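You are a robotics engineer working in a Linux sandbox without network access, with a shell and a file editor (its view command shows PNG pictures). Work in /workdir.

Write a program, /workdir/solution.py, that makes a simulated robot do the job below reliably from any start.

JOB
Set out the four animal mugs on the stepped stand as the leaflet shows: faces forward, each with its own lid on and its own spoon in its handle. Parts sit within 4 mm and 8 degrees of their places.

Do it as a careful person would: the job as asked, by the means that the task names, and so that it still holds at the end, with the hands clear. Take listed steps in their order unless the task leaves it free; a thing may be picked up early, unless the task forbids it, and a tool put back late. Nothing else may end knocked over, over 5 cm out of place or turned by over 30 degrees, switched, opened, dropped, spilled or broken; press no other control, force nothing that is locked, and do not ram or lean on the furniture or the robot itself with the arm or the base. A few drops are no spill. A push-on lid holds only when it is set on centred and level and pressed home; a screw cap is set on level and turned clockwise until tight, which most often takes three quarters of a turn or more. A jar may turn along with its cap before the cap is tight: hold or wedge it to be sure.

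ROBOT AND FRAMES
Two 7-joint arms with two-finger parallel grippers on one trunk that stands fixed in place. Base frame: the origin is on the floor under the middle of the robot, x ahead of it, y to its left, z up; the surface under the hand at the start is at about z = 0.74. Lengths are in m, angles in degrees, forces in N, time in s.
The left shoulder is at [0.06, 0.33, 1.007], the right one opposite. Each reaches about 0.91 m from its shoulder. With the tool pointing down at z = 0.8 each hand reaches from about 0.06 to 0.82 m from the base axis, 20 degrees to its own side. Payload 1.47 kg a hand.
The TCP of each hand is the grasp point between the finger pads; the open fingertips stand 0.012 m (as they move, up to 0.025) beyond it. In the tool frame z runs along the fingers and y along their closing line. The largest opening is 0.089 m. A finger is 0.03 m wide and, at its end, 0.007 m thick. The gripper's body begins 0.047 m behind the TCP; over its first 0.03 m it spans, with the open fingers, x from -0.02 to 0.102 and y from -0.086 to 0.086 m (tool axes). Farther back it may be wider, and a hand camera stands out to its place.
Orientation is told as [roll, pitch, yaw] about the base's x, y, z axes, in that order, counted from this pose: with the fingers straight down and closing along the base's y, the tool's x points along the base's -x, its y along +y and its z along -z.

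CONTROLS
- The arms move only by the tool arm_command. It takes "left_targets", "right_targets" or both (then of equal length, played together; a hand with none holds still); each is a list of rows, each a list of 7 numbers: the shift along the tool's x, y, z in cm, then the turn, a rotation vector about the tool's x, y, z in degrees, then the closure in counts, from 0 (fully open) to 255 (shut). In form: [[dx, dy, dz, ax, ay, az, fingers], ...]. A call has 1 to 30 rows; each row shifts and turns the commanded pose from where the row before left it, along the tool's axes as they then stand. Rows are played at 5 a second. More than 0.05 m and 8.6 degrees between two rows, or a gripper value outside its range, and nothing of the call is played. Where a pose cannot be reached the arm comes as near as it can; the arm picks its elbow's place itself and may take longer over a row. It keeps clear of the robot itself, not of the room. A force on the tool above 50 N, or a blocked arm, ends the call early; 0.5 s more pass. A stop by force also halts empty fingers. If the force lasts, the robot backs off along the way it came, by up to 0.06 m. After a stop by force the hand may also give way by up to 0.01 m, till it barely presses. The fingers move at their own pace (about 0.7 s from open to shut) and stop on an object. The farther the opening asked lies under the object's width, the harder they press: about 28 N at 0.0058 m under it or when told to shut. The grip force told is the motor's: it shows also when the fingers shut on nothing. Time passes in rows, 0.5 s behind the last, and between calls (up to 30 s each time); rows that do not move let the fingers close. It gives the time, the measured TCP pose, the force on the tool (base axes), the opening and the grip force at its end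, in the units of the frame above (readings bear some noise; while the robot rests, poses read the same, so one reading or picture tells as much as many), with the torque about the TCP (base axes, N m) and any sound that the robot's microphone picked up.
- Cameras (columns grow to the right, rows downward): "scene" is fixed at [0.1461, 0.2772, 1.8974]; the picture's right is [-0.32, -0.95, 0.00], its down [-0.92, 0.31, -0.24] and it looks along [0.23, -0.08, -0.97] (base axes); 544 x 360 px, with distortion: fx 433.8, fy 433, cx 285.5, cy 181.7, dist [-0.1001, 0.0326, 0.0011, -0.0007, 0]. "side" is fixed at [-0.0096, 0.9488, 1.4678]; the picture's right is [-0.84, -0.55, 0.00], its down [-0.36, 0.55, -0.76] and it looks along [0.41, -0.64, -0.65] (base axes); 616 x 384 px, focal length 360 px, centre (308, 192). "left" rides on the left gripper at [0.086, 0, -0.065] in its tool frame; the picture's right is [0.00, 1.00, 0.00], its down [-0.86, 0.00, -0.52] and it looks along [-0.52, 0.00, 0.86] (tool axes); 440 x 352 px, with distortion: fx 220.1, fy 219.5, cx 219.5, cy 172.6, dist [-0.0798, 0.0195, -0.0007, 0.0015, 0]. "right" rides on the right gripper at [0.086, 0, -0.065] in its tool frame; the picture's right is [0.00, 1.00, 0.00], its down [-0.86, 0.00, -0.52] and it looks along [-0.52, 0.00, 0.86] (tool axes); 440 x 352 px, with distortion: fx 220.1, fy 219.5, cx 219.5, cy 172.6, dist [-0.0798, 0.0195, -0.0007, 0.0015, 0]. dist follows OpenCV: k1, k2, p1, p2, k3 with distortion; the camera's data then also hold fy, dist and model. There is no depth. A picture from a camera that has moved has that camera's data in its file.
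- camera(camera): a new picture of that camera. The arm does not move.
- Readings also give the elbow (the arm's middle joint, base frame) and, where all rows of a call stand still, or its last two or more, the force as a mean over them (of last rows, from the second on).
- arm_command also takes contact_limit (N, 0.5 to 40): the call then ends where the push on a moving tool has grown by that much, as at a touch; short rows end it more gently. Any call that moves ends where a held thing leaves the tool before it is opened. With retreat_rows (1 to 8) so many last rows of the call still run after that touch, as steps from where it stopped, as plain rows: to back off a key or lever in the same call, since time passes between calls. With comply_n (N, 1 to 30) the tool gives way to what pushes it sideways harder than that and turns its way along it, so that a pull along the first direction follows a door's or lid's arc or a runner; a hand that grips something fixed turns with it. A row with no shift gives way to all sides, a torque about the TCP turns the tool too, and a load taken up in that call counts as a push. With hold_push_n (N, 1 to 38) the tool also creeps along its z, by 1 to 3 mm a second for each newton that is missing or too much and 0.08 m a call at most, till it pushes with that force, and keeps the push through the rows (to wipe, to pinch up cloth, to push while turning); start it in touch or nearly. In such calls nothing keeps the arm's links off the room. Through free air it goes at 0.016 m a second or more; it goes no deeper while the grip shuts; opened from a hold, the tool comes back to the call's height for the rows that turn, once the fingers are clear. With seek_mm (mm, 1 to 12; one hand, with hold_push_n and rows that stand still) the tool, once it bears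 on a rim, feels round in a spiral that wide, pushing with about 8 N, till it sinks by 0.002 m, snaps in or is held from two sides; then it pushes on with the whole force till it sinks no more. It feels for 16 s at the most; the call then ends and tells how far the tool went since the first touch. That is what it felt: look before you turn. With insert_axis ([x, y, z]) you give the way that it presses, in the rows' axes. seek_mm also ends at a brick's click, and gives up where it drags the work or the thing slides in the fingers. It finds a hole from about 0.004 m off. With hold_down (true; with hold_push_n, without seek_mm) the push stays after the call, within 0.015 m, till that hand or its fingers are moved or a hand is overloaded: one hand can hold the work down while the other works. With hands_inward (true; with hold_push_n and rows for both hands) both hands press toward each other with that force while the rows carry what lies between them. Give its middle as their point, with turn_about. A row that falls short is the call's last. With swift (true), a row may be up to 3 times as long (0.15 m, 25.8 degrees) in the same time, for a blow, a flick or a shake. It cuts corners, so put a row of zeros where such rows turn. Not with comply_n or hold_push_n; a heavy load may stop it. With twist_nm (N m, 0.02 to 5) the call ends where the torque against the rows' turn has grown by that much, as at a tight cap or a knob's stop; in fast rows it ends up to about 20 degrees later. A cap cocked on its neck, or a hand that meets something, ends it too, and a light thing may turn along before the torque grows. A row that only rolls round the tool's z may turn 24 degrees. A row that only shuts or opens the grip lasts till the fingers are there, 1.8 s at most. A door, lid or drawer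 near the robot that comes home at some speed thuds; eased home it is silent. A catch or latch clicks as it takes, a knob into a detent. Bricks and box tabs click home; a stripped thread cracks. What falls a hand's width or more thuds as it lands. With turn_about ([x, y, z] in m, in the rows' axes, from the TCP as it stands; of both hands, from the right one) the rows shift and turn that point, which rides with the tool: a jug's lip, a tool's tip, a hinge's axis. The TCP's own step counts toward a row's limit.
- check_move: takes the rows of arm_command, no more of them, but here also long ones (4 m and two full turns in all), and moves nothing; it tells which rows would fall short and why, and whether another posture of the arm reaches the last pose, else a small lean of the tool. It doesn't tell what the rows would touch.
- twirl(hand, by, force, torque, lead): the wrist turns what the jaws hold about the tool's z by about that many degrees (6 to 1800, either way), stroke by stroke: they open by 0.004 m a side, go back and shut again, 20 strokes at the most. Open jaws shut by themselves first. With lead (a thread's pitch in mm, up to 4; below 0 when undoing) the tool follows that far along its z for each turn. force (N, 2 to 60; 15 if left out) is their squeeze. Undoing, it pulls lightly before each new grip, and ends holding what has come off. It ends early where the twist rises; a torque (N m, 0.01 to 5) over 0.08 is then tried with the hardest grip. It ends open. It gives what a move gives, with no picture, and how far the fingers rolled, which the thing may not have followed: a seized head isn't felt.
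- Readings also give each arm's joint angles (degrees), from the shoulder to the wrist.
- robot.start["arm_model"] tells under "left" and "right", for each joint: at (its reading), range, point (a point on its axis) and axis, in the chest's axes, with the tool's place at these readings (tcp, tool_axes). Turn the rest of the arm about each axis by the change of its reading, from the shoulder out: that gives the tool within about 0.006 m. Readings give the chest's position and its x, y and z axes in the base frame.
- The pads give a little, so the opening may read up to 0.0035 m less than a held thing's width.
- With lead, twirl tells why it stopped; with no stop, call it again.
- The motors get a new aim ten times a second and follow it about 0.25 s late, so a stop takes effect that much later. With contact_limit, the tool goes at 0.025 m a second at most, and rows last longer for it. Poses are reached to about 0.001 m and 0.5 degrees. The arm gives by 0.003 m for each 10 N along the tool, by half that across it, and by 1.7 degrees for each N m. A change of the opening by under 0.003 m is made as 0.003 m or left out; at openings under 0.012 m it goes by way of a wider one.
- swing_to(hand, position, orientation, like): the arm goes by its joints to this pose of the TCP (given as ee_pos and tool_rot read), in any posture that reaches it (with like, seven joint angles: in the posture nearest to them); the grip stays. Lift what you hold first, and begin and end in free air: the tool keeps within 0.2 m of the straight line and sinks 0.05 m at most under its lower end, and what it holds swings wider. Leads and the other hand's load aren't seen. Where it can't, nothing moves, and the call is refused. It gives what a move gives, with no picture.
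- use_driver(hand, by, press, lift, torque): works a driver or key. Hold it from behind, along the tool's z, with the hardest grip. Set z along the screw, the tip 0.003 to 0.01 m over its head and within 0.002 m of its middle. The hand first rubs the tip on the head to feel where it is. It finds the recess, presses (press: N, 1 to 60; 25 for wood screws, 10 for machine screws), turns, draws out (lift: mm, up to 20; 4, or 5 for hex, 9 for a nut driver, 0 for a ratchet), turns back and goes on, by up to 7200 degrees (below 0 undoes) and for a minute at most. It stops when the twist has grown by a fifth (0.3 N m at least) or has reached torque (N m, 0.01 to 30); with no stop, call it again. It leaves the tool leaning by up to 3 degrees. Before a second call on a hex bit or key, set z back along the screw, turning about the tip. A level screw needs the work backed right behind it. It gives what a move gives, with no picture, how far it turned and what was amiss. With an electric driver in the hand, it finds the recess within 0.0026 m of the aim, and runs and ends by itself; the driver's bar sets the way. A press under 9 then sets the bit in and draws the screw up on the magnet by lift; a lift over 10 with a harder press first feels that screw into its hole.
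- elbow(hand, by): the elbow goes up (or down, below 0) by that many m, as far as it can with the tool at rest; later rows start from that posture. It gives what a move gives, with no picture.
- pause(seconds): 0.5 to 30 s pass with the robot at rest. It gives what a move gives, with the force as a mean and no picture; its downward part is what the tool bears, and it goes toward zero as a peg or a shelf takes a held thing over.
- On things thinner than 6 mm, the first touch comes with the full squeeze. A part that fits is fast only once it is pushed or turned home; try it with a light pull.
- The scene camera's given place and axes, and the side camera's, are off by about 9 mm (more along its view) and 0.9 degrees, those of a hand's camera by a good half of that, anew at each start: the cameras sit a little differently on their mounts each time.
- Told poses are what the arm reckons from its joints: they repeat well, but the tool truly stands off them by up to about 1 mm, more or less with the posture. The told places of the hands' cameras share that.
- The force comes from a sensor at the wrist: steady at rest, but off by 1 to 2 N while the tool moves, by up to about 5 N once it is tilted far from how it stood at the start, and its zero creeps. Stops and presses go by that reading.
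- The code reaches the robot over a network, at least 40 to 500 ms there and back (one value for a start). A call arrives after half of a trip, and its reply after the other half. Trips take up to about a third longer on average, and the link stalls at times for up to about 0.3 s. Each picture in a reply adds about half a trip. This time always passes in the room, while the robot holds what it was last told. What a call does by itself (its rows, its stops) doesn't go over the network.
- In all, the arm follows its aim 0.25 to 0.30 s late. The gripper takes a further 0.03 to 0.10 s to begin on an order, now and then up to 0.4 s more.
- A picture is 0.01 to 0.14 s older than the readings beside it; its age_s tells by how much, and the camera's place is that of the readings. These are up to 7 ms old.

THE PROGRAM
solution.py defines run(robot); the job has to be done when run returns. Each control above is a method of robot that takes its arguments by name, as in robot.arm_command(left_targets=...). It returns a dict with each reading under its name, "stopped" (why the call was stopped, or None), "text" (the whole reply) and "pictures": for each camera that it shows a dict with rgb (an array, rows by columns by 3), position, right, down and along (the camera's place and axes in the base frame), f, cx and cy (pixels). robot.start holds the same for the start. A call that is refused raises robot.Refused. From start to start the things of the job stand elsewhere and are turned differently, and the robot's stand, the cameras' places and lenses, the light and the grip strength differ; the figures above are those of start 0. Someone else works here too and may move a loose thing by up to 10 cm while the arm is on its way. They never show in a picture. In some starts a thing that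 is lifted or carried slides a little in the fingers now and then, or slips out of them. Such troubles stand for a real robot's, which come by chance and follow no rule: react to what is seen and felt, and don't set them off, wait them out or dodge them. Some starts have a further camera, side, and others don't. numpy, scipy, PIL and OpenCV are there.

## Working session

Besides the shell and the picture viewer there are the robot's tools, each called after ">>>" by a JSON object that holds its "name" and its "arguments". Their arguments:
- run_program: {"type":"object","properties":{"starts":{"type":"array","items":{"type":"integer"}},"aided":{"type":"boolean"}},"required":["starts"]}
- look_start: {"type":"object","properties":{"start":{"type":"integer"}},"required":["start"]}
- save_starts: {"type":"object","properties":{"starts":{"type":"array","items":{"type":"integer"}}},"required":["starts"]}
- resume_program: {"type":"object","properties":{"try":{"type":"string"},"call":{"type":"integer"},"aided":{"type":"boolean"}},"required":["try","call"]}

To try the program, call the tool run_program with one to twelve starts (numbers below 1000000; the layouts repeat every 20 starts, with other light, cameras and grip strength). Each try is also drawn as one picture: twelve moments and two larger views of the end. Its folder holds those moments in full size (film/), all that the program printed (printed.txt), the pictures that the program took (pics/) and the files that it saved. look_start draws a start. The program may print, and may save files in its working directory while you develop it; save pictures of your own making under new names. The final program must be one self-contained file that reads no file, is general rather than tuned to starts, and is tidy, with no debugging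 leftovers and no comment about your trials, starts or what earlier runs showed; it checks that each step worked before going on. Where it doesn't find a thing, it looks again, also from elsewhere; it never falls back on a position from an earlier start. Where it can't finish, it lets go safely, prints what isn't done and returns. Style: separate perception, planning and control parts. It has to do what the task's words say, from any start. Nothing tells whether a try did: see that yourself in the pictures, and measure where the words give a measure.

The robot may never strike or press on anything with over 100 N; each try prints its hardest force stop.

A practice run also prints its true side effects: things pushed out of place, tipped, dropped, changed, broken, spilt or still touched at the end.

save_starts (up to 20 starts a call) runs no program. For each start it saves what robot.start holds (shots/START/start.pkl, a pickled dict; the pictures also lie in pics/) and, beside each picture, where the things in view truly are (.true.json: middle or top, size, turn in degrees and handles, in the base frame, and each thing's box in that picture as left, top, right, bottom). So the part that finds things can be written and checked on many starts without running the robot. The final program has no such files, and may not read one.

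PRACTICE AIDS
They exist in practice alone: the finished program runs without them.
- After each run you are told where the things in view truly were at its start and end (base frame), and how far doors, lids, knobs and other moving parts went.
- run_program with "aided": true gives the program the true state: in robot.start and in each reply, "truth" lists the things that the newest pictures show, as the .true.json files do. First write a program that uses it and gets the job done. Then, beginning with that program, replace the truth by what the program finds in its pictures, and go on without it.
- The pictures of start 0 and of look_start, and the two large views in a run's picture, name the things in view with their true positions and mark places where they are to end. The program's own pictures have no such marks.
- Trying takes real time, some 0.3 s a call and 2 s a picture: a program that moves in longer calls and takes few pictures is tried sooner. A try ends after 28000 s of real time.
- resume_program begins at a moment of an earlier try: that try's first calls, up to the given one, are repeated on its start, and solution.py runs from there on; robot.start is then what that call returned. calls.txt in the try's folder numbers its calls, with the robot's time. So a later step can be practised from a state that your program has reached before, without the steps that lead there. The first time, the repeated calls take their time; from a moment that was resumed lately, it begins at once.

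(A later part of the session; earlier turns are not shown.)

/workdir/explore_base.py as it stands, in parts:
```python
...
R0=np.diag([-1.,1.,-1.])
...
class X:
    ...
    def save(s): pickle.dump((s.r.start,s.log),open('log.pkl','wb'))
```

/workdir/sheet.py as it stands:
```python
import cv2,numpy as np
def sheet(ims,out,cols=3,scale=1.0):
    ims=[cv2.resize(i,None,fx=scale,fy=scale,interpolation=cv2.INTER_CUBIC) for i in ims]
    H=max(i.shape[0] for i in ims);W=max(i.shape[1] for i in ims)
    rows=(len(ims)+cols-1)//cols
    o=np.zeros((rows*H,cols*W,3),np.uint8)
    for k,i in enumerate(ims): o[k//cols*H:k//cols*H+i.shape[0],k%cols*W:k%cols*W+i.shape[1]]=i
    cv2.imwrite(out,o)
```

>>> {"name": "run_program", "arguments": {"starts": [0], "aided": true}}

```text
start 0: the program ran to its end; ended at 79 s after 53 calls; force stops 0; side effects: none; picture: runs/006_start0/film.png
truly, at the start (base frame, m): stepped mug stand middle [0.39, 0.209, 0.773], turned -89.0 degrees; bunny mug middle [0.286, 0.487, 0.776], turned -118.0 degrees; bunny lid middle [0.303, -0.253, 0.762], turned 124.0 degrees; pink china spoon middle [0.489, -0.064, 0.803], turned -90.0 degrees; frog mug middle [0.587, 0.589, 0.776], turned 134.0 degrees; frog lid middle [0.262, -0.033, 0.758], turned -83.0 degrees; green china spoon middle [0.489, -0.168, 0.803], turned -90.0 degrees; fox mug middle [0.445, 0.481, 0.776], turned -123.0 degrees; fox lid middle [0.387, -0.134, 0.758], turned -82.0 degrees; orange china spoon middle [0.489, -0.116, 0.803], turned -90.0 degrees; koala mug middle [0.333, 0.696, 0.776], turned -18.0 degrees; koala lid middle [0.655, -0.025, 0.758], turned -176.0 degrees; grey china spoon middle [0.489, -0.012, 0.803], turned -90.0 degrees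; spoon block middle [0.49, -0.09, 0.758], turned -90.0 degrees; mug display leaflet middle [0.734, 0.259, 0.873], turned -84.0 degrees
truly, at the end (base frame, m): stepped mug stand middle [0.39, 0.209, 0.773], turned -89.0 degrees; bunny mug middle [0.286, 0.487, 0.776], turned -118.0 degrees; bunny lid middle [0.303, -0.253, 0.762], turned 124.0 degrees; pink china spoon middle [0.489, -0.064, 0.803], turned -90.0 degrees; frog mug middle [0.587, 0.589, 0.776], turned 134.0 degrees; frog lid middle [0.262, -0.033, 0.758], turned -83.0 degrees; green china spoon middle [0.489, -0.168, 0.803], turned -90.0 degrees; fox mug middle [0.445, 0.481, 0.776], turned -123.0 degrees; fox lid middle [0.387, -0.134, 0.758], turned -82.0 degrees; orange china spoon middle [0.489, -0.116, 0.803], turned -90.0 degrees; koala mug middle [0.333, 0.696, 0.776], turned -18.0 degrees; koala lid middle [0.655, -0.025, 0.758], turned -176.0 degrees; grey china spoon middle [0.489, -0.012, 0.803], turned -90.0 degrees; mug display leaflet middle [0.734, 0.259, 0.873], turned -84.0 degrees; spoon block middle [0.49, -0.09, 0.758], turned -90.0 degrees
 [-0.3  0.4 -0.2] 0.24 t 45.3 None 1.9 [ -35    0  -18  128    0   52 -142] F [0.0, 0.1, 0.4] w 0.0889 0.1
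pause l [0.333 0.684 0.904] [ 0.  0. 90.] err [-0.1  0.2 -0.2] 0.24 t 46.4 None 0.0 [ -35    0  -18  128    0   52 -142] F [0.1, 0.0, 0.5] w 0.0889 0.1
   like [-52   3   0 124   0  53 -52] 0.0
swing l [0.345 0.696 0.904] [  0.   0. 180.] err [-0.2  0.   0.3] 0.22 t 49.1 None 0.9 [-51   3  -1 124   0  53 -52] F [0.1, -0.1, 0.2] w 0.0889 0.0
pause l [0.345 0.696 0.904] [  0.   0. 180.] err [-0.2 -0.1  0.3] 0.24 t 50.1 None 0.0 [-51   3  -1 124   0  53 -52] F [0.0, 0.0, 0.3] w 0.0889 0.0
   like [-54   4   0 124   0  53  36] 0.0
swing l [0.333 0.708 0.904] [  0.   0. -90.] err [ 0.1 -0.1  0. ] 0.22 t 52.8 None 1.0 [-48   4  -6 124   0  53  36] F [0.3, 0.2, 0.0] w 0.0889 0.0
pause l [0.333 0.708 0.904] [  0.   0. -90.] err [ 0.1 -0.2 -0.1] 0.14 t 53.9 None 0.0 [-48   4  -6 124   0  53  36] F [0.3, 0.2, 0.1] w 0.0889 0.1
   like [ -43  -30    0  131    0   79 -163] 0.0
swing l [0.3  0.55 1.05] [ 0.  0. 60.] err [-0.1 -0.1  0.3] 0.1 t 58.6 None 1.7 [ -39  -30   -3  131   -1   79 -161] F [0.1, -0.1, 0.2] w 0.0889 0.0
   like [  61   14    0   99    0   66 -139] 0.0
swing r [0.325 0.145 0.965] [ 0.  0. 20.] err [ 0.8 -1.2  0. ] 0.3 t 61.8 None 1.4 [  58   14    3   99   -1   66 -138] F [0.2, 0.2, -0.1] w 0.0889 0.1
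pause r [0.325 0.145 0.965] [ 0.  0. 20.] err [ 0.7 -1.2 -0.1] 0.37 t 62.9 None 0.0 [  58   14    3   99   -1   67 -138] F [0.2, 0.0, -0.3] w 0.0889 0.1
   like [ 59  37   0  66  -8  91 150] 0.0
swing r [0.39  0.158 0.957] [ 0. 15. 90.] err [ 0.5 -0.1  0.5] 0.1 t 70.3 None 2.5 [ 60  37  -1  65  -7  91 150] F [0.4, -0.1, 0.1] w 0.0889 0.2
pause r [0.39  0.158 0.957] [ 0. 15. 90.] err [ 0.5 -0.2  0.3] 0.0 t 71.3 None 0.0 [ 60  37  -1  66  -7  91 150] F [0.3, -0.1, 0.1] w 0.0889 0.1
   like [ 68  13   0 106 -35  55  87] 0.0
swing r [0.354 0.169 0.974] [  0.  30. 180.] err [-0.6 -0.5 -0.5] 0.2 t 73.5 None 0.8 [ 66  13   3 106 -36  55  88] F [0.1, -0.1, -0.4] w 0.0889 0.0
pause r [0.354 0.169 0.974] [  0.  30. 180.] err [-0.2 -0.4 -0.2] 0.22 t 74.6 None 0.0 [ 66  13   3 106 -36  55  88] F [0.1, 0.0, -0.2] w 0.0889 0.1
   like [ 56  24   0  90   7  58 -37] 0.0
swing r [0.39  0.196 0.955] [  0.  10. -90.] err [-0.2 -0.1  0.1] 0.26 t 78.0 None 1.3 [ 54  24   2  90   5  58 -36] F [0.4, 0.1, -0.4] w 0.0889 0.1
pause r [0.39  0.196 0.955] [  0.  10. -90.] err [-0.2 -0.1  0.1] 0.32 t 79.1 None 0.0 [ 55  23   2  90   5  58 -36] F [0.2, 0.0, -0.2] w 0.0889 0.1
```

```bash
cd /workdir; head -c 5000 $(ls -d runs/* | tail -1)/printed.txt
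```

```text
   like [ -27  -42    0  139    0   83 -147] 0.0
swing r [ 0.3  -0.45  1.05] [  0.   0. -60.] err [-0.2 -0.3  0.2] 0.22 t 2.9 None 1.6 [ -24  -42   -2  139   -1   83 -145] F [0.3, 0.0, -0.1] w 0.0889 0.2
   like [  29  -34    0  148    0   66 -131] 0.0
swing l [0.325 0.185 0.965] [ 0.  0. 20.] err [-0.2 -0.1 -0.1] 0.14 t 4.3 None 0.7 [  28  -34    1  148    0   66 -132] F [0.3, 0.0, 0.3] w 0.0889 0.1
pause l [0.325 0.185 0.965] [ 0.  0. 20.] err [-0.  -0.2  0. ] 0.14 t 5.3 None 0.0 [  28  -34    1  148    0   66 -132] F [0.2, 0.1, 0.3] w 0.0889 0.1
   like [ 14 -25   0 144  17  58 -85] 0.0
swing l [0.39  0.198 0.957] [ 0. 15. 90.] err [ 0.1 -0.1 -0.2] 0.22 t 7.2 None 0.8 [ 15 -24  -1 144  17  58 -85] F [-0.3, 0.0, 0.0] w 0.0889 0.1
pause l [0.39  0.198 0.957] [ 0. 15. 90.] err [-0.3 -0.3 -0.3] 0.0 t 8.3 None 0.0 [ 15 -25  -1 144  17  58 -85] F [-0.4, 0.1, -0.1] w 0.0889 0.0
   like [ 30 -54   0 167 -22  42  43] 0.0
swing l [0.354 0.209 0.974] [  0.  30. 180.] err [-0.1 -0.2 -0.2] 0.2 t 11.8 None 2.2 [ 30 -54  -1 167 -22  43  43] F [3.0, 1.0, 0.8] w 0.0889 0.0
pause l [0.354 0.209 0.974] [  0.  30. 180.] err [ 0.  -0.1 -0.1] 0.17 t 12.8 None 0.0 [ 30 -54  -1 167 -22  43  43] F [2.8, 1.0, 0.7] w 0.0889 0.1
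   like [ 16  -9   0 124   0  65  16] 0.0
swing l [0.469 0.209 0.982] [  0.   0. 180.] err [-0.  -0.5 -0.3] 0.32 t 14.6 None 0.8 [ 16  -9   1 124   0  65  17] F [0.5, 0.0, 0.2] w 0.0889 0.1
pause l [0.469 0.209 0.982] [  0.   0. 180.] err [-0.2 -0.2 -0.2] 0.33 t 15.7 None 0.0 [ 16  -9   1 124   0  65  17] F [0.2, 0.1, 0.1] w 0.0889 0.0
   like [ 22 -21   0 140 -10  66 116] 0.0
swing l [0.39  0.236 0.955] [  0.  10. -90.] err [ 0.2 -0.  -0. ] 0.22 t 18.6 None 1.5 [ 22 -21   0 140 -10  65 116] F [0.6, 0.2, 0.4] w 0.0889 0.1
pause l [0.39  0.236 0.955] [  0.  10. -90.] err [ 0.1 -0.  -0. ] 0.22 t 19.6 None 0.0 [ 22 -21   0 140 -10  65 116] F [0.4, 0.1, 0.3] w 0.0889 0.1
   like [ 30   1   0 122 -12  80 155] 0.0
swing l [0.402 0.188 0.926] [  0.  25. -60.] err [ 0.1 -0.8  0.6] 0.26 t 21.3 None 0.7 [ 28   1   2 122 -12  80 155] F [-0.2, 0.0, -0.3] w 0.0889 0.1
pause l [0.402 0.188 0.926] [  0.  25. -60.] err [-0.1 -0.5  0.5] 0.26 t 22.4 None 0.0 [ 28   1   2 122 -12  80 155] F [-0.2, 0.2, -0.3] w 0.0889 0.1
   like [   2   -1    0  126   22   78 -142] 0.0
swing l [0.416 0.235 0.924] [ 0. 30. 45.] err [-0.   0.2 -0.5] 0.22 t 29.1 None 2.8 [  12   -1  -10  126   22   77 -142] F [-1.9, 0.3, -1.2] w 0.0889 0.0
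pause l [0.416 0.235 0.924] [ 0. 30. 45.] err [ 0.2 -0.1 -0.3] 0.22 t 30.2 None 0.0 [  12   -1  -10  126   22   77 -142] F [-1.9, 0.2, -0.9] w 0.0889 0.0
   like [ -20   -7    0  135    0   51 -110] 0.0
swing l [0.445 0.469 0.904] [ 0.  0. 90.] err [-0.5  0.6  0. ] 0.41 t 31.8 None 1.1 [ -19   -7   -1  135    0   52 -110] F [-0.2, 0.2, -0.2] w 0.0889 0.0
pause l [0.445 0.469 0.904] [ 0.  0. 90.] err [ 0.2  0.  -0.1] 0.14 t 32.8 None 0.0 [ -19   -7   -1  135    0   51 -110] F [0.3, -0.1, 0.3] w 0.0889 0.0
   like [-21  -4   0 132   0  52 -21] 0.0
swing l [0.457 0.481 0.904] [  0.   0. 180.] err [ 0.2 -0.4 -0.6] 0.22 t 35.5 None 1.3 [-23  -4   2 132   0  52 -21] F [-0.2, -0.1, 0.3] w 0.0889 0.1
pause l [0.457 0.481 0.904] [  0.   0. 180.] err [ 0.2 -0.3  0.3] 0.1 t 36.6 None 0.0 [-23  -4   2 132   0  52 -21] F [0.2, 0.0, 0.5] w 0.0889 0.1
   like [-23  -5   0 134   0  51  67] 0.0
swing l [0.445 0.493 0.904] [  0.   0. -90.] err [-0.2 -0.3  0.1] 0.22 t 39.2 None 1.2 [-26  -5   3 134   1  52  66] F [0.2, 0.0, 0.3] w 0.0889 0.1
pause l [0.445 0.493 0.904] [  0.   0. -90.] err [-0.2 -0.3  0. ] 0.28 t 40.3 None 0.0 [-26  -5   3 134   1  52  66] F [0.3, -0.1, 0.3] w 0.0889 0.2
   like [ -52    0    0  128    0   52 -142] 0.0
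swing l [0.333 0.684 0.904] [ 0.  0. 90.] err [-0.3  0.4 -0.2] 0.24 t 45.3 None 1.9 [ -35    0  -18  128    0   52 -142] F [0.0, 0.1, 0.4] w 0.0889 0.1
pause l [0.333 0.684 0.904] [ 0.  0. 90.] err [-0.1  0.2 -0.2] 0.24 t 46.4 None 0.0 [ -35    0  -18  128    0   52 -142] F [0.1, 0.0, 0.5] w 0.0889 0.1
   like [-52   3   0 124   0  53 -52] 0.0
swing l [0.345 0.696 0.904] [  0.   0. 180.] err [-0.2  0.   0.3] 0.22 t 49.1 None 0.9 [-51   3  -1 124   0  53 -52] F [0.1, -0.1, 0.2] w 0.0889 0.0
pause l [0.345 0.696 0.904] [  0.   0. 180.] err [-0.2 -0.1  0.3] 0.24 t 50.1 None 0.0 [-51   3  -1 124   0  53 -52] F [0.0, 0.0, 0.3] w 0.0889 0.0
   like [-54   4   0 124   0  53  36] 0.0
swing l [0.333 0.708 0.904] [  0.   0. -90.] err [ 0.1 -0.1  0. ] 0.22 t 52.8 None 1.0 [-48   4  -6 124   0  53  36] F [0.3, 0.2, 0.0] w 0.0889 0.0
pause l [0.333 0.708 0.904] [  0.   0. -90.] err [ 0.1 -0.2 -0.1] 0.14 t 53.9 None 0.0 [-48   4  -6 124   0  53  36] F [0.3, 0.2, 0.1] w 0.0889 0.1
   like [ -43  -30    0  131    0   79 -163] 0.0
swing l [0.3  0.55 1.05] [ 0.  0. 60.] err [-0.1 -0.1  0.3] 0.1 t 58.6 None 1.7 [ -39  -30   -3  131   -1   79 -161] F [0.1, -0.1, 0.2] w 0.0889 0.0
   like [  61   14    0   99    0   66 -139] 0.0
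swing r [0.325 0.145 0.965] [ 0.  0. 20.] err [ 0.8 -1.2  0. ] 0.3 t 61.8 None 1.4 [  58  
```

```bash
cd /workdir; python3 -c "
import pickle; from sheet import *
S,L=pickle.load(open('runs/006_start0/log.pkl','rb'))
im=[np.ascontiguousarray(l[2]['pictures'][l[1]]['rgb'][:,:,::-1]) for l in L]
print(L[0][2]['pictures']['left']['position'],L[0][2]['pictures']['left']['along'],L[0][2]['pictures']['left']['age_s'])
sheet(im[:16],'v/a.png',4,1)
"
```

```text
[0.2438 0.1562 1.0293] [ 0.4859  0.1771 -0.8559] 0.049
```

View /workdir/v/a.png

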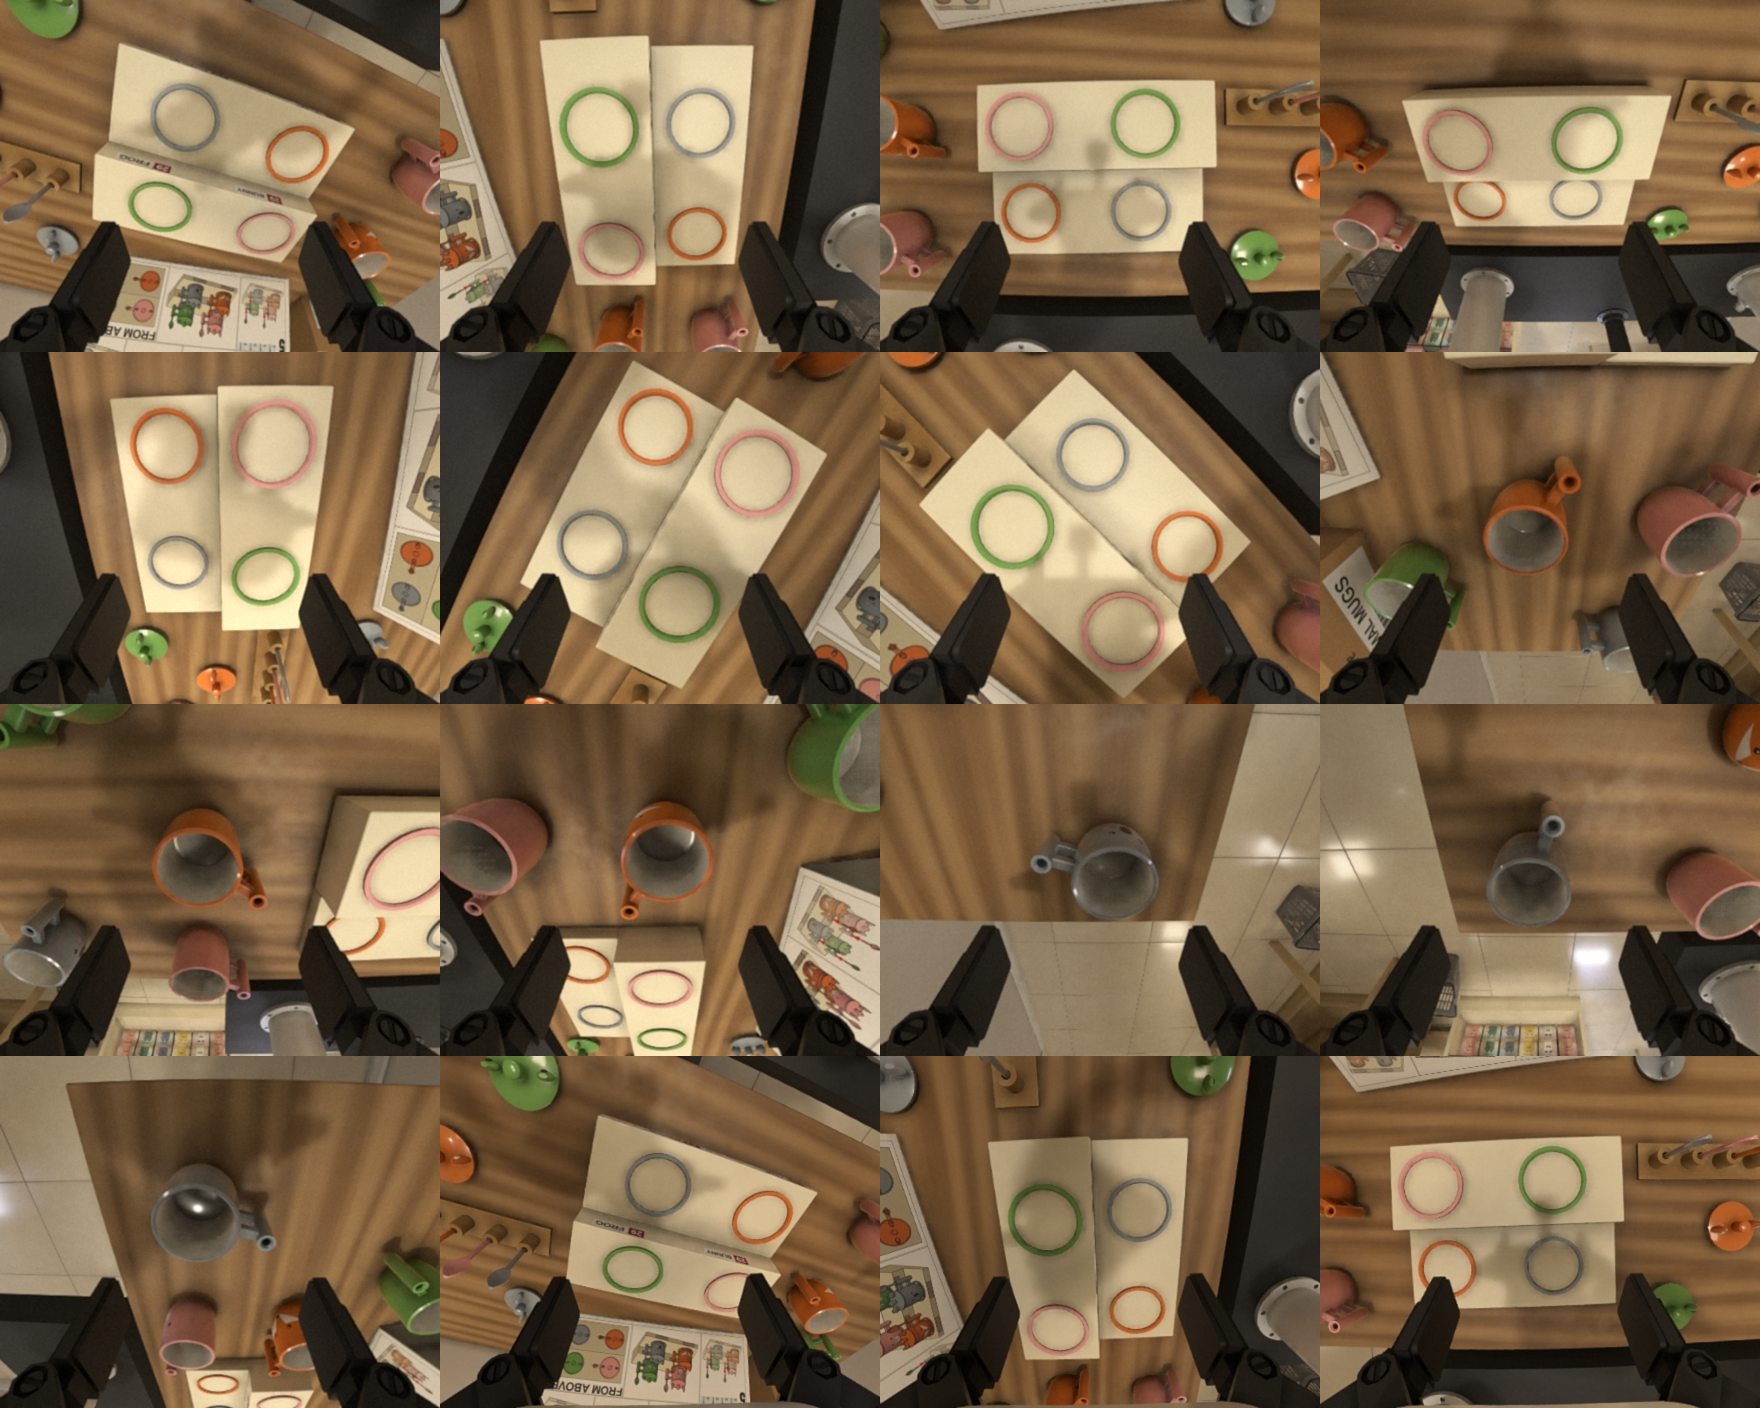

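```bash
cd /workdir; cat > vis0.py <<'E'
import numpy as np, cv2, pickle
from scipy.spatial.transform import Rotation as Rot
from scipy.optimize import least_squares
from scipy.ndimage import gaussian_filter1d
np.set_printoptions(precision=4,suppress=True,linewidth=160)
def rotz(a): c,s=np.cos(a),np.sin(a); return np.array([[c,-s,0],[s,c,0],[0,0,1.]])
class View:
    def __init__(s,pic):
        s.rgb=pic['rgb']; s.img=s.rgb.astype(np.float32)
        s.R0=Rot.from_matrix(np.array([pic['right'],pic['down'],pic['along']]).T).as_matrix(); s.p0=np.array(pic['position'])
        s.f=np.array([pic['f'],pic.get('fy',pic['f'])]); s.c=np.array([pic['cx'],pic['cy']]); s.d=np.array(pic.get('dist',np.zeros(5)))
        s.set(np.zeros(6))
    def set(s,m): s.R=s.R0@Rot.from_rotvec(m[3:]).as_matrix(); s.p=s.p0+s.R0@m[:3]
    def project(s,P):
        q=(P-s.p)@s.R; x=q[...,0]/q[...,2]; y=q[...,1]/q[...,2]; r=x*x+y*y; k1,k2,p1,p2,k3=s.d
        g=1+r*(k1+r*(k2+r*k3))
        return np.stack([x*g+2*p1*x*y+p2*(r+2*x*x),y*g+p1*(r+2*y*y)+2*p2*x*y],-1)*s.f+s.c
    def rays(s,uv):
        K=np.array([[s.f[0],0,s.c[0]],[0,s.f[1],s.c[1]],[0,0,1]])
        n=cv2.undistortPoints(np.array(uv,float).reshape(-1,1,2),K,s.d).reshape(-1,2)
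        d=np.c_[n,np.ones(len(n))]@s.R.T; return d/np.linalg.norm(d,axis=1)[:,None]
    def onz(s,uv,z):
        d=s.rays(uv); return s.p+d*((z-s.p[2])/d[:,2])[:,None]
    def sample(s,uv,img=None):
        return cv2.remap(s.img if img is None else img,uv[...,0].astype(np.float32),uv[...,1].astype(np.float32),cv2.INTER_LINEAR,borderMode=cv2.BORDER_REPLICATE)
def free(uv):
    u,v=uv[...,0],uv[...,1]
    fing=(v>200)&((u<150)|(u>285))
    return (u>4)&(u<435)&(v>4)&(v<335)&~fing
def circle(c,r,n=48,a0=0,a1=2*np.pi):
    a=np.linspace(a0,a1,n,endpoint=False); return np.array(c)+r*np.c_[np.cos(a),np.sin(a),0*a],np.c_[-np.sin(a),np.cos(a),0*a]
def line(a,b,n=12):
    a,b=np.array(a,float),np.array(b,float); t=(np.arange(n)+1)/(n+1); return a+t[:,None]*(b-a),np.tile((b-a)/np.linalg.norm(b-a),(n,1))
def normals(v,P,T):
    uv=v.project(P); t=v.project(P+1e-4*T)-uv; t/=np.linalg.norm(t,axis=1)[:,None]; return uv,np.c_[t[:,1],-t[:,0]]
def peak(r,o):
    i=np.clip(r.argmax(1),1,r.shape[1]-2); k=np.arange(len(r)); a,b,c=r[k,i-1],r[k,i],r[k,i+1]
    return o[i]+(o[1]-o[0])*np.clip(0.5*(a-c)/np.minimum(a-2*b+c,-1e-9),-1,1),b
def draw(v,Ps,scale=3,crop=None):
    im=cv2.resize(v.rgb[:,:,::-1],None,fx=scale,fy=scale,interpolation=cv2.INTER_CUBIC)
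    for P in Ps:
        for u in (v.project(P) if P.shape[1]==3 else P):
            if np.all(np.abs(u)<2000): cv2.circle(im,(int(round((u[0]+.5)*scale-.5)),int(round((u[1]+.5)*scale-.5))),1,(255,255,0),-1)
    if crop is not None:
        c,h=crop; c=np.clip(np.round(c),h,np.array([440,352])-h).astype(int); im=im[(c[1]-h)*scale:(c[1]+h)*scale,(c[0]-h)*scale:(c[0]+h)*scale]
    return im
E
cat > fit_stand.py <<'E'
from vis0 import *
from sheet import sheet
S,L=pickle.load(open('runs/006_start0/log.pkl','rb'))
V=[(l[1],View(l[2]['pictures'][l[1]])) for l in L if l[0].startswith('stand')]
# x: mounts(12), stand x,y,z,yaw, geometry: xl,xr,yb,yf,zlow,rr,rz
x=np.r_[np.zeros(12),0.39,0.209,0.74,np.radians(-89),-0.093,0.058,0.0575,-0.0575,0.02,0.0385,0.002]
def model(x):
    xl,xr,yb,yf,zl,rr,rz=x[16:]; zh=0.066
    r=[circle([a,b,z+rz],rr,40) for a,b,z in [(xl,yb,zh),(xr,yb,zh),(xl,yf,zl),(xr,yf,zl)]]
    w,d=0.15,0.115
    e=[line([w,0,zh],[w,d,zh]),line([w,d,zh],[-w,d,zh],24),line([-w,d,zh],[-w,0,zh]),line([-w,-0.04,zl],[-w,-d,zl],8),line([-w,-d,zl],[w,-d,zl],24),line([w,-d,zl],[w,-0.04,zl],8)]
    P=np.vstack([a[0] for a in r+e]);T=np.vstack([a[1] for a in r+e]); R=rotz(x[15])
    return P@R.T+x[12:15],T@R.T
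def setm(x):
    for h,v in V: v.set(x[:6] if h=='left' else x[6:12])
for it,Lr in enumerate([12,10,6,4,3,3]):
    setm(x); P,T=model(x); obs=[]
    for h,v in V:
        uv,n=normals(v,P,T); o=np.arange(-Lr-4,Lr+4.1,0.5)
        pr=np.log(v.sample(uv[:,None]+o[None,:,None]*n[:,None])+8)[...,1:].mean(2)
        ridge=gaussian_filter1d(pr,5,axis=1,order=2); edge=-gaussian_filter1d(pr,1.5,axis=1,order=1)
        r=np.where((np.arange(len(P))<160)[:,None],ridge*8,edge)[:,8:-8]
        d,st=peak(r,o[8:-8]); ok=free(uv)&(st>0.015)
        obs.append((uv+d[:,None]*n,n,ok))
    def res(x):
        setm(x); P,T=model(x)
        return np.concatenate([((v.project(P)-u)*n).sum(1)[ok] for (h,v),(u,n,ok) in zip(V,obs)])
    r=least_squares(res,x,loss='cauchy',f_scale=max(0.3,Lr/5),x_scale=0.001); x=r.x
    print(np.median(np.abs(r.fun)),x[:6],x[6:12],x[12:15],np.degrees(x[15]),x[16:])
setm(x);P,T=model(x)
for (h,v),(u,n,ok) in zip(V,obs):
    e=((v.project(P)-u)*n).sum(1)
    m=ok&(np.abs(e)<1.5); sh=np.linalg.lstsq(n[m],e[m],rcond=None)[0]; print(h,np.median(np.abs(e[ok])),sh)
np.save('mount0.npy',x)
sheet([draw(V[i][1],[P],2) for i in [0,2,3,7]],'v/a.png',2)
E
python3 fit_stand.py
```

```text
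0.5412627237731363 [ 0.0024  0.001   0.0075  0.0038  0.0049 -0.0101] [ 0.0001 -0.0002  0.0009 -0.0027  0.0072  0.0068] [0.3901 0.1923 0.7365] -88.23745454452401 [-0.1095  0.0419  0.0591 -0.0536  0.0301  0.038  -0.003 ]
0.49629691720948943 [ 0.0027  0.0012  0.0068  0.0047  0.0042 -0.0084] [ 0.0005  0.0003 -0.0001 -0.0013  0.006   0.0091] [0.3904 0.1888 0.7379] -88.31496749344687 [-0.1132  0.0385  0.0591 -0.0538  0.0308  0.0382 -0.0047]
0.43046289804007687 [ 0.0029  0.0008  0.0036  0.003   0.0034 -0.0096] [ 0.001   0.     -0.0033 -0.0023  0.0049  0.0082] [0.3902 0.1884 0.7415] -88.23784435299676 [-0.1148  0.0386  0.0599 -0.0542  0.0303  0.0387 -0.0075]
0.3929007300236682 [ 0.0032  0.0007  0.0027  0.0024  0.0024 -0.0089] [ 0.0015 -0.0002 -0.0042 -0.003   0.0032  0.0085] [0.3903 0.1887 0.7425] -88.27117192984832 [-0.115   0.039   0.0599 -0.0545  0.03    0.0388 -0.0083]
0.3653838911842361 [ 0.0033  0.0006  0.0024  0.0022  0.0021 -0.0086] [ 0.0018 -0.0003 -0.0045 -0.0032  0.0024  0.0086] [0.3902 0.1887 0.7428] -88.28403221792797 [-0.1151  0.0392  0.06   -0.0545  0.0298  0.0389 -0.0085]
0.36713597746707016 [ 0.0033  0.0005  0.0027  0.0019  0.0023 -0.0086] [ 0.0017 -0.0002 -0.0043 -0.0031  0.0025  0.0086] [0.3901 0.1887 0.7422] -88.2801127792374 [-0.115   0.039   0.0601 -0.0544  0.0299  0.0388 -0.008 ]
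left 0.36849358641461905 [-0.3157  0.0421]
left 0.3224592743702114 [ 0.0111 -0.0488]
left 0.26257996605511846 [-0.0547 -0.0986]
left 0.46183567722431573 [-0.1184 -0.1359]
left 0.5352839438261723 [0.0461 0.1837]
left 0.45567591519343226 [-0.0103 -0.0798]
left 0.43898415125001256 [0.1808 0.1359]
right 0.33283958907329336 [-0.0161 -0.0219]
right 0.36767142915420936 [0.095  0.0801]
right 0.31973392936116934 [-0.267   0.0433]
right 0.3706522961896358 [ 0.0589 -0.0715]
```

View /workdir/v/a.png

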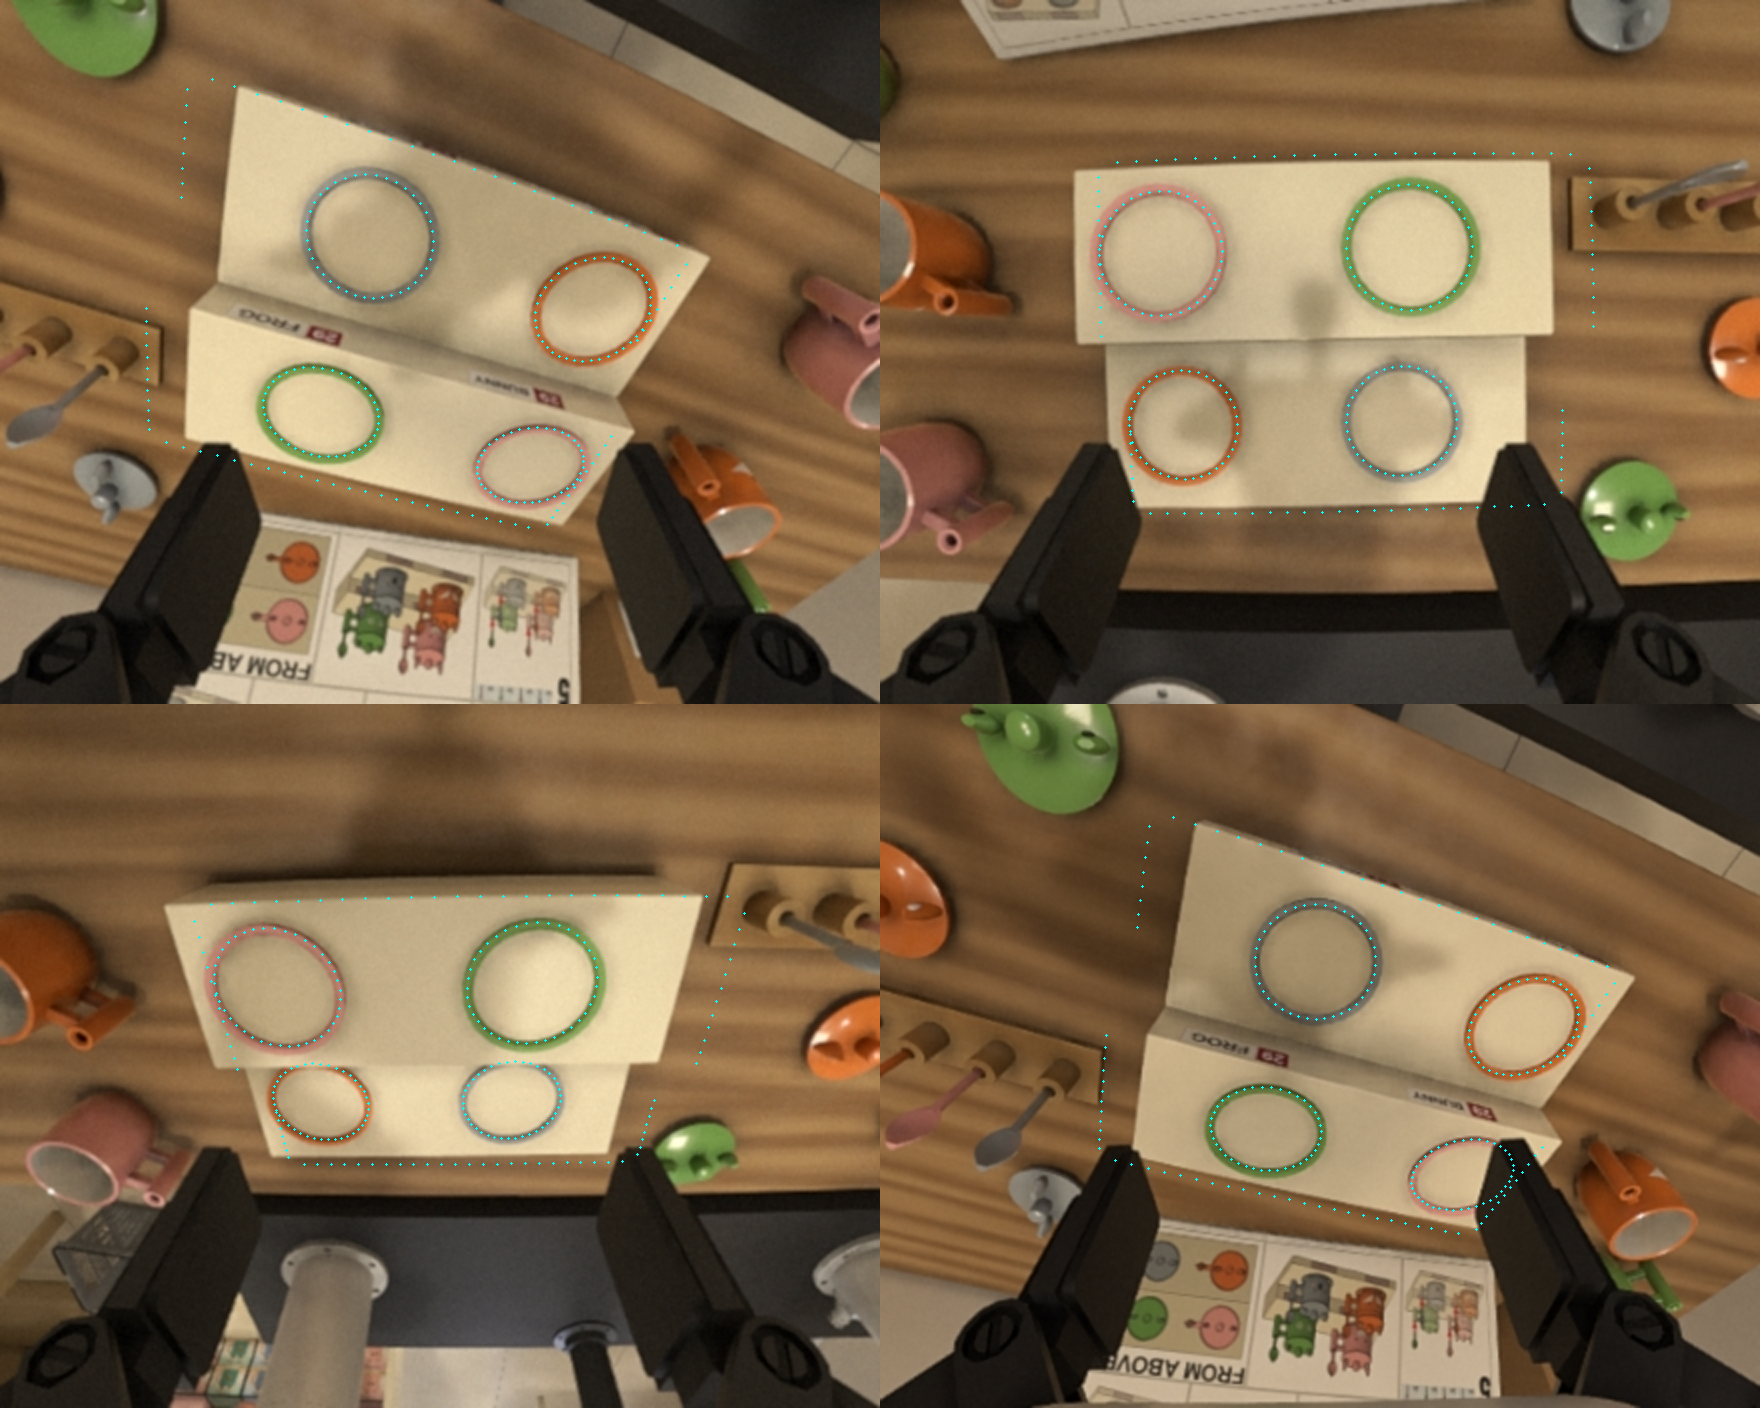

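```bash
cd /workdir; sed -i 's/edge=-gaussian_filter1d(pr,1.5,axis=1,order=1)/edge=gaussian_filter1d(pr,1.5,axis=1,order=1)/; s/0.02,0.0385,0.002\]/0.022,0.0385,0.002,0.062]/; s/rr,rz=x\[16:\]; zh=0.066/rr,rz,zh=x[16:]/; s/-0.093,0.058/-0.095,0.059/' fit_stand.py; sed -i 's/return np.concatenate(\[((v.project(P)-u)\*n).sum(1)\[ok\] for (h,v),(u,n,ok) in zip(V,obs)\])/return np.concatenate([((v.project(P)-u)*n).sum(1)[ok] for (h,v),(u,n,ok) in zip(V,obs)]+[[1000*(x[14]-0.74)]])/' fit_stand.py; python3 fit_stand.py
```

```text
0.30999265581364566 [ 0.0025  0.0009  0.0028  0.0035  0.005  -0.0092] [ 0.0001 -0.0001 -0.004  -0.0021  0.0073  0.008 ] [0.3896 0.2093 0.74  ] -88.27659177722633 [-0.0942  0.0596  0.06   -0.0545  0.0222  0.0386  0.0013  0.0591]
0.2923098851946337 [ 0.0024  0.0008  0.0026  0.0031  0.0053 -0.0095] [ 0.0004  0.     -0.0044 -0.0018  0.0065  0.0075] [0.3895 0.2092 0.74  ] -88.24247671945368 [-0.0943  0.0597  0.0601 -0.0545  0.0225  0.0388  0.001   0.0593]
0.26146472717213604 [ 0.0025  0.0002  0.0016  0.001   0.0049 -0.0097] [ 0.0008 -0.0003 -0.0053 -0.0034  0.0055  0.0074] [0.3894 0.2093 0.74  ] -88.23482738334272 [-0.0947  0.0598  0.0603 -0.0545  0.0232  0.0389  0.0004  0.0604]
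0.2500554799795206 [ 0.0026  0.0001  0.0015  0.0005  0.0046 -0.0097] [ 0.001  -0.0005 -0.0054 -0.004   0.0047  0.0074] [0.3894 0.2093 0.74  ] -88.2362231430225 [-0.0948  0.0598  0.0603 -0.0546  0.0232  0.039   0.0004  0.0605]
0.24025190525311635 [ 0.0026  0.      0.0015  0.0003  0.0046 -0.0098] [ 0.0011 -0.0006 -0.0055 -0.0043  0.0044  0.0074] [0.3894 0.2093 0.74  ] -88.23516069167282 [-0.0949  0.0599  0.0604 -0.0546  0.0232  0.039   0.0003  0.0606]
0.2385962527389722 [ 0.0026  0.      0.0015  0.0002  0.0046 -0.0097] [ 0.0011 -0.0006 -0.0055 -0.0043  0.0044  0.0074] [0.3894 0.2093 0.74  ] -88.23748493095981 [-0.0949  0.0599  0.0604 -0.0546  0.0232  0.039   0.0003  0.0606]
left 0.3692671042005265 [-0.2456  0.0747]
left 0.22176987191307934 [ 0.0241 -0.0385]
left 0.1567860602310946 [-0.0996 -0.1017]
left 0.2579719080682563 [-0.1453 -0.077 ]
left 0.22497176447025274 [0.0344 0.093 ]
left 0.22025249711443343 [0.0564 0.007 ]
left 0.26079062130552544 [0.2441 0.1251]
right 0.2899367725336191 [-0.0766 -0.066 ]
right 0.2701732475936705 [0.1335 0.0375]
right 0.1693096204653576 [-0.1237  0.0522]
right 0.27913705326285826 [ 0.0642 -0.0362]
```

```bash
cd /workdir; cat > fing.py <<'E'
from vis0 import *
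from sheet import sheet
S,L=pickle.load(open('runs/006_start0/log.pkl','rb'))
x=np.load('mount0.npy')
R0=np.diag([-1.,1.,-1.])
def rpy(r,p,y): return Rot.from_euler('xyz',[r,p,y],degrees=True).as_matrix()@R0
ims=[]
for l in L:
    pic=l[2]['pictures'][l[1]]; R=rpy(*l[3][l[1]+'_tool_rot']); p=np.array(l[3][l[1]+'_ee_pos'])
    v=View(pic); print(l[1],R.T@(v.p0-p),np.degrees(Rot.from_matrix(R.T@v.R0).as_euler('xyz')))
for i in [10,15]:
    l=L[i]; pic=l[2]['pictures'][l[1]]; R=rpy(*l[3][l[1]+'_tool_rot']); p=np.array(l[3][l[1]+'_ee_pos'])
    v=View(pic); v.set(x[:6] if l[1]=='left' else x[6:12])
    P=[]
    for sg in [-1,1]:
        y=sg*0.04445
        for a,b in [([0.015,y,0.012],[-0.015,y,0.012]),([-0.015,y,0.012],[-0.015,y,-0.025]),([0.015,y,0.012],[0.015,y,-0.025]),([0.015,y,0.012],[0.015,y+sg*0.007,0.012]),([0.015,y+sg*.007,0.012],[0.015,y+sg*0.007,-0.01])]:
            P.append(line(a,b,8)[0]@R.T+p)
    v.rgb=(255*(v.rgb/255.)**0.5).astype(np.uint8)
    ims.append(draw(v,P,4)[200*4:])
sheet(ims,'v/a.png',1)
E
python3 fing.py
```

```text
left [ 0.0864  0.0004 -0.0645] [-31.0426   0.0391  89.9346]
left [ 0.0857 -0.0001 -0.0645] [-31.0698   0.0224  89.9275]
left [ 0.086  -0.0006 -0.0645] [-31.2379   0.0114  89.9155]
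left [ 0.086  -0.0005 -0.0645] [-31.1432   0.0311  89.953 ]
left [ 0.0866 -0.0004 -0.0644] [-31.1374  -0.0347  89.9685]
left [ 0.0867 -0.0001 -0.0642] [-31.1422  -0.035   89.954 ]
left [ 0.0863  0.0004 -0.0645] [-31.0791  -0.0403  89.9587]
left [ 0.0861 -0.     -0.0648] [-31.0766   0.0497  89.9478]
left [ 0.0863 -0.0004 -0.0644] [-31.2263  -0.0108  89.9041]
left [ 0.0866 -0.0001 -0.0644] [-31.1854  -0.0511  89.9593]
left [ 0.0862  0.0002 -0.0646] [-31.1357   0.0585  89.9657]
left [ 0.0859 -0.     -0.0643] [-31.1851   0.0728  89.9755]
left [ 0.0866  0.     -0.0645] [-31.1975  -0.0828  89.9778]
right [ 0.086   0.0006 -0.0651] [-31.0372   0.0295  89.9439]
right [ 0.0861 -0.     -0.0648] [-31.0697  -0.0312  89.9349]
right [ 0.0866 -0.0006 -0.0646] [-31.2005  -0.0104  89.9222]
right [ 0.0864  0.0002 -0.0648] [-31.1296  -0.053   89.9222]
```

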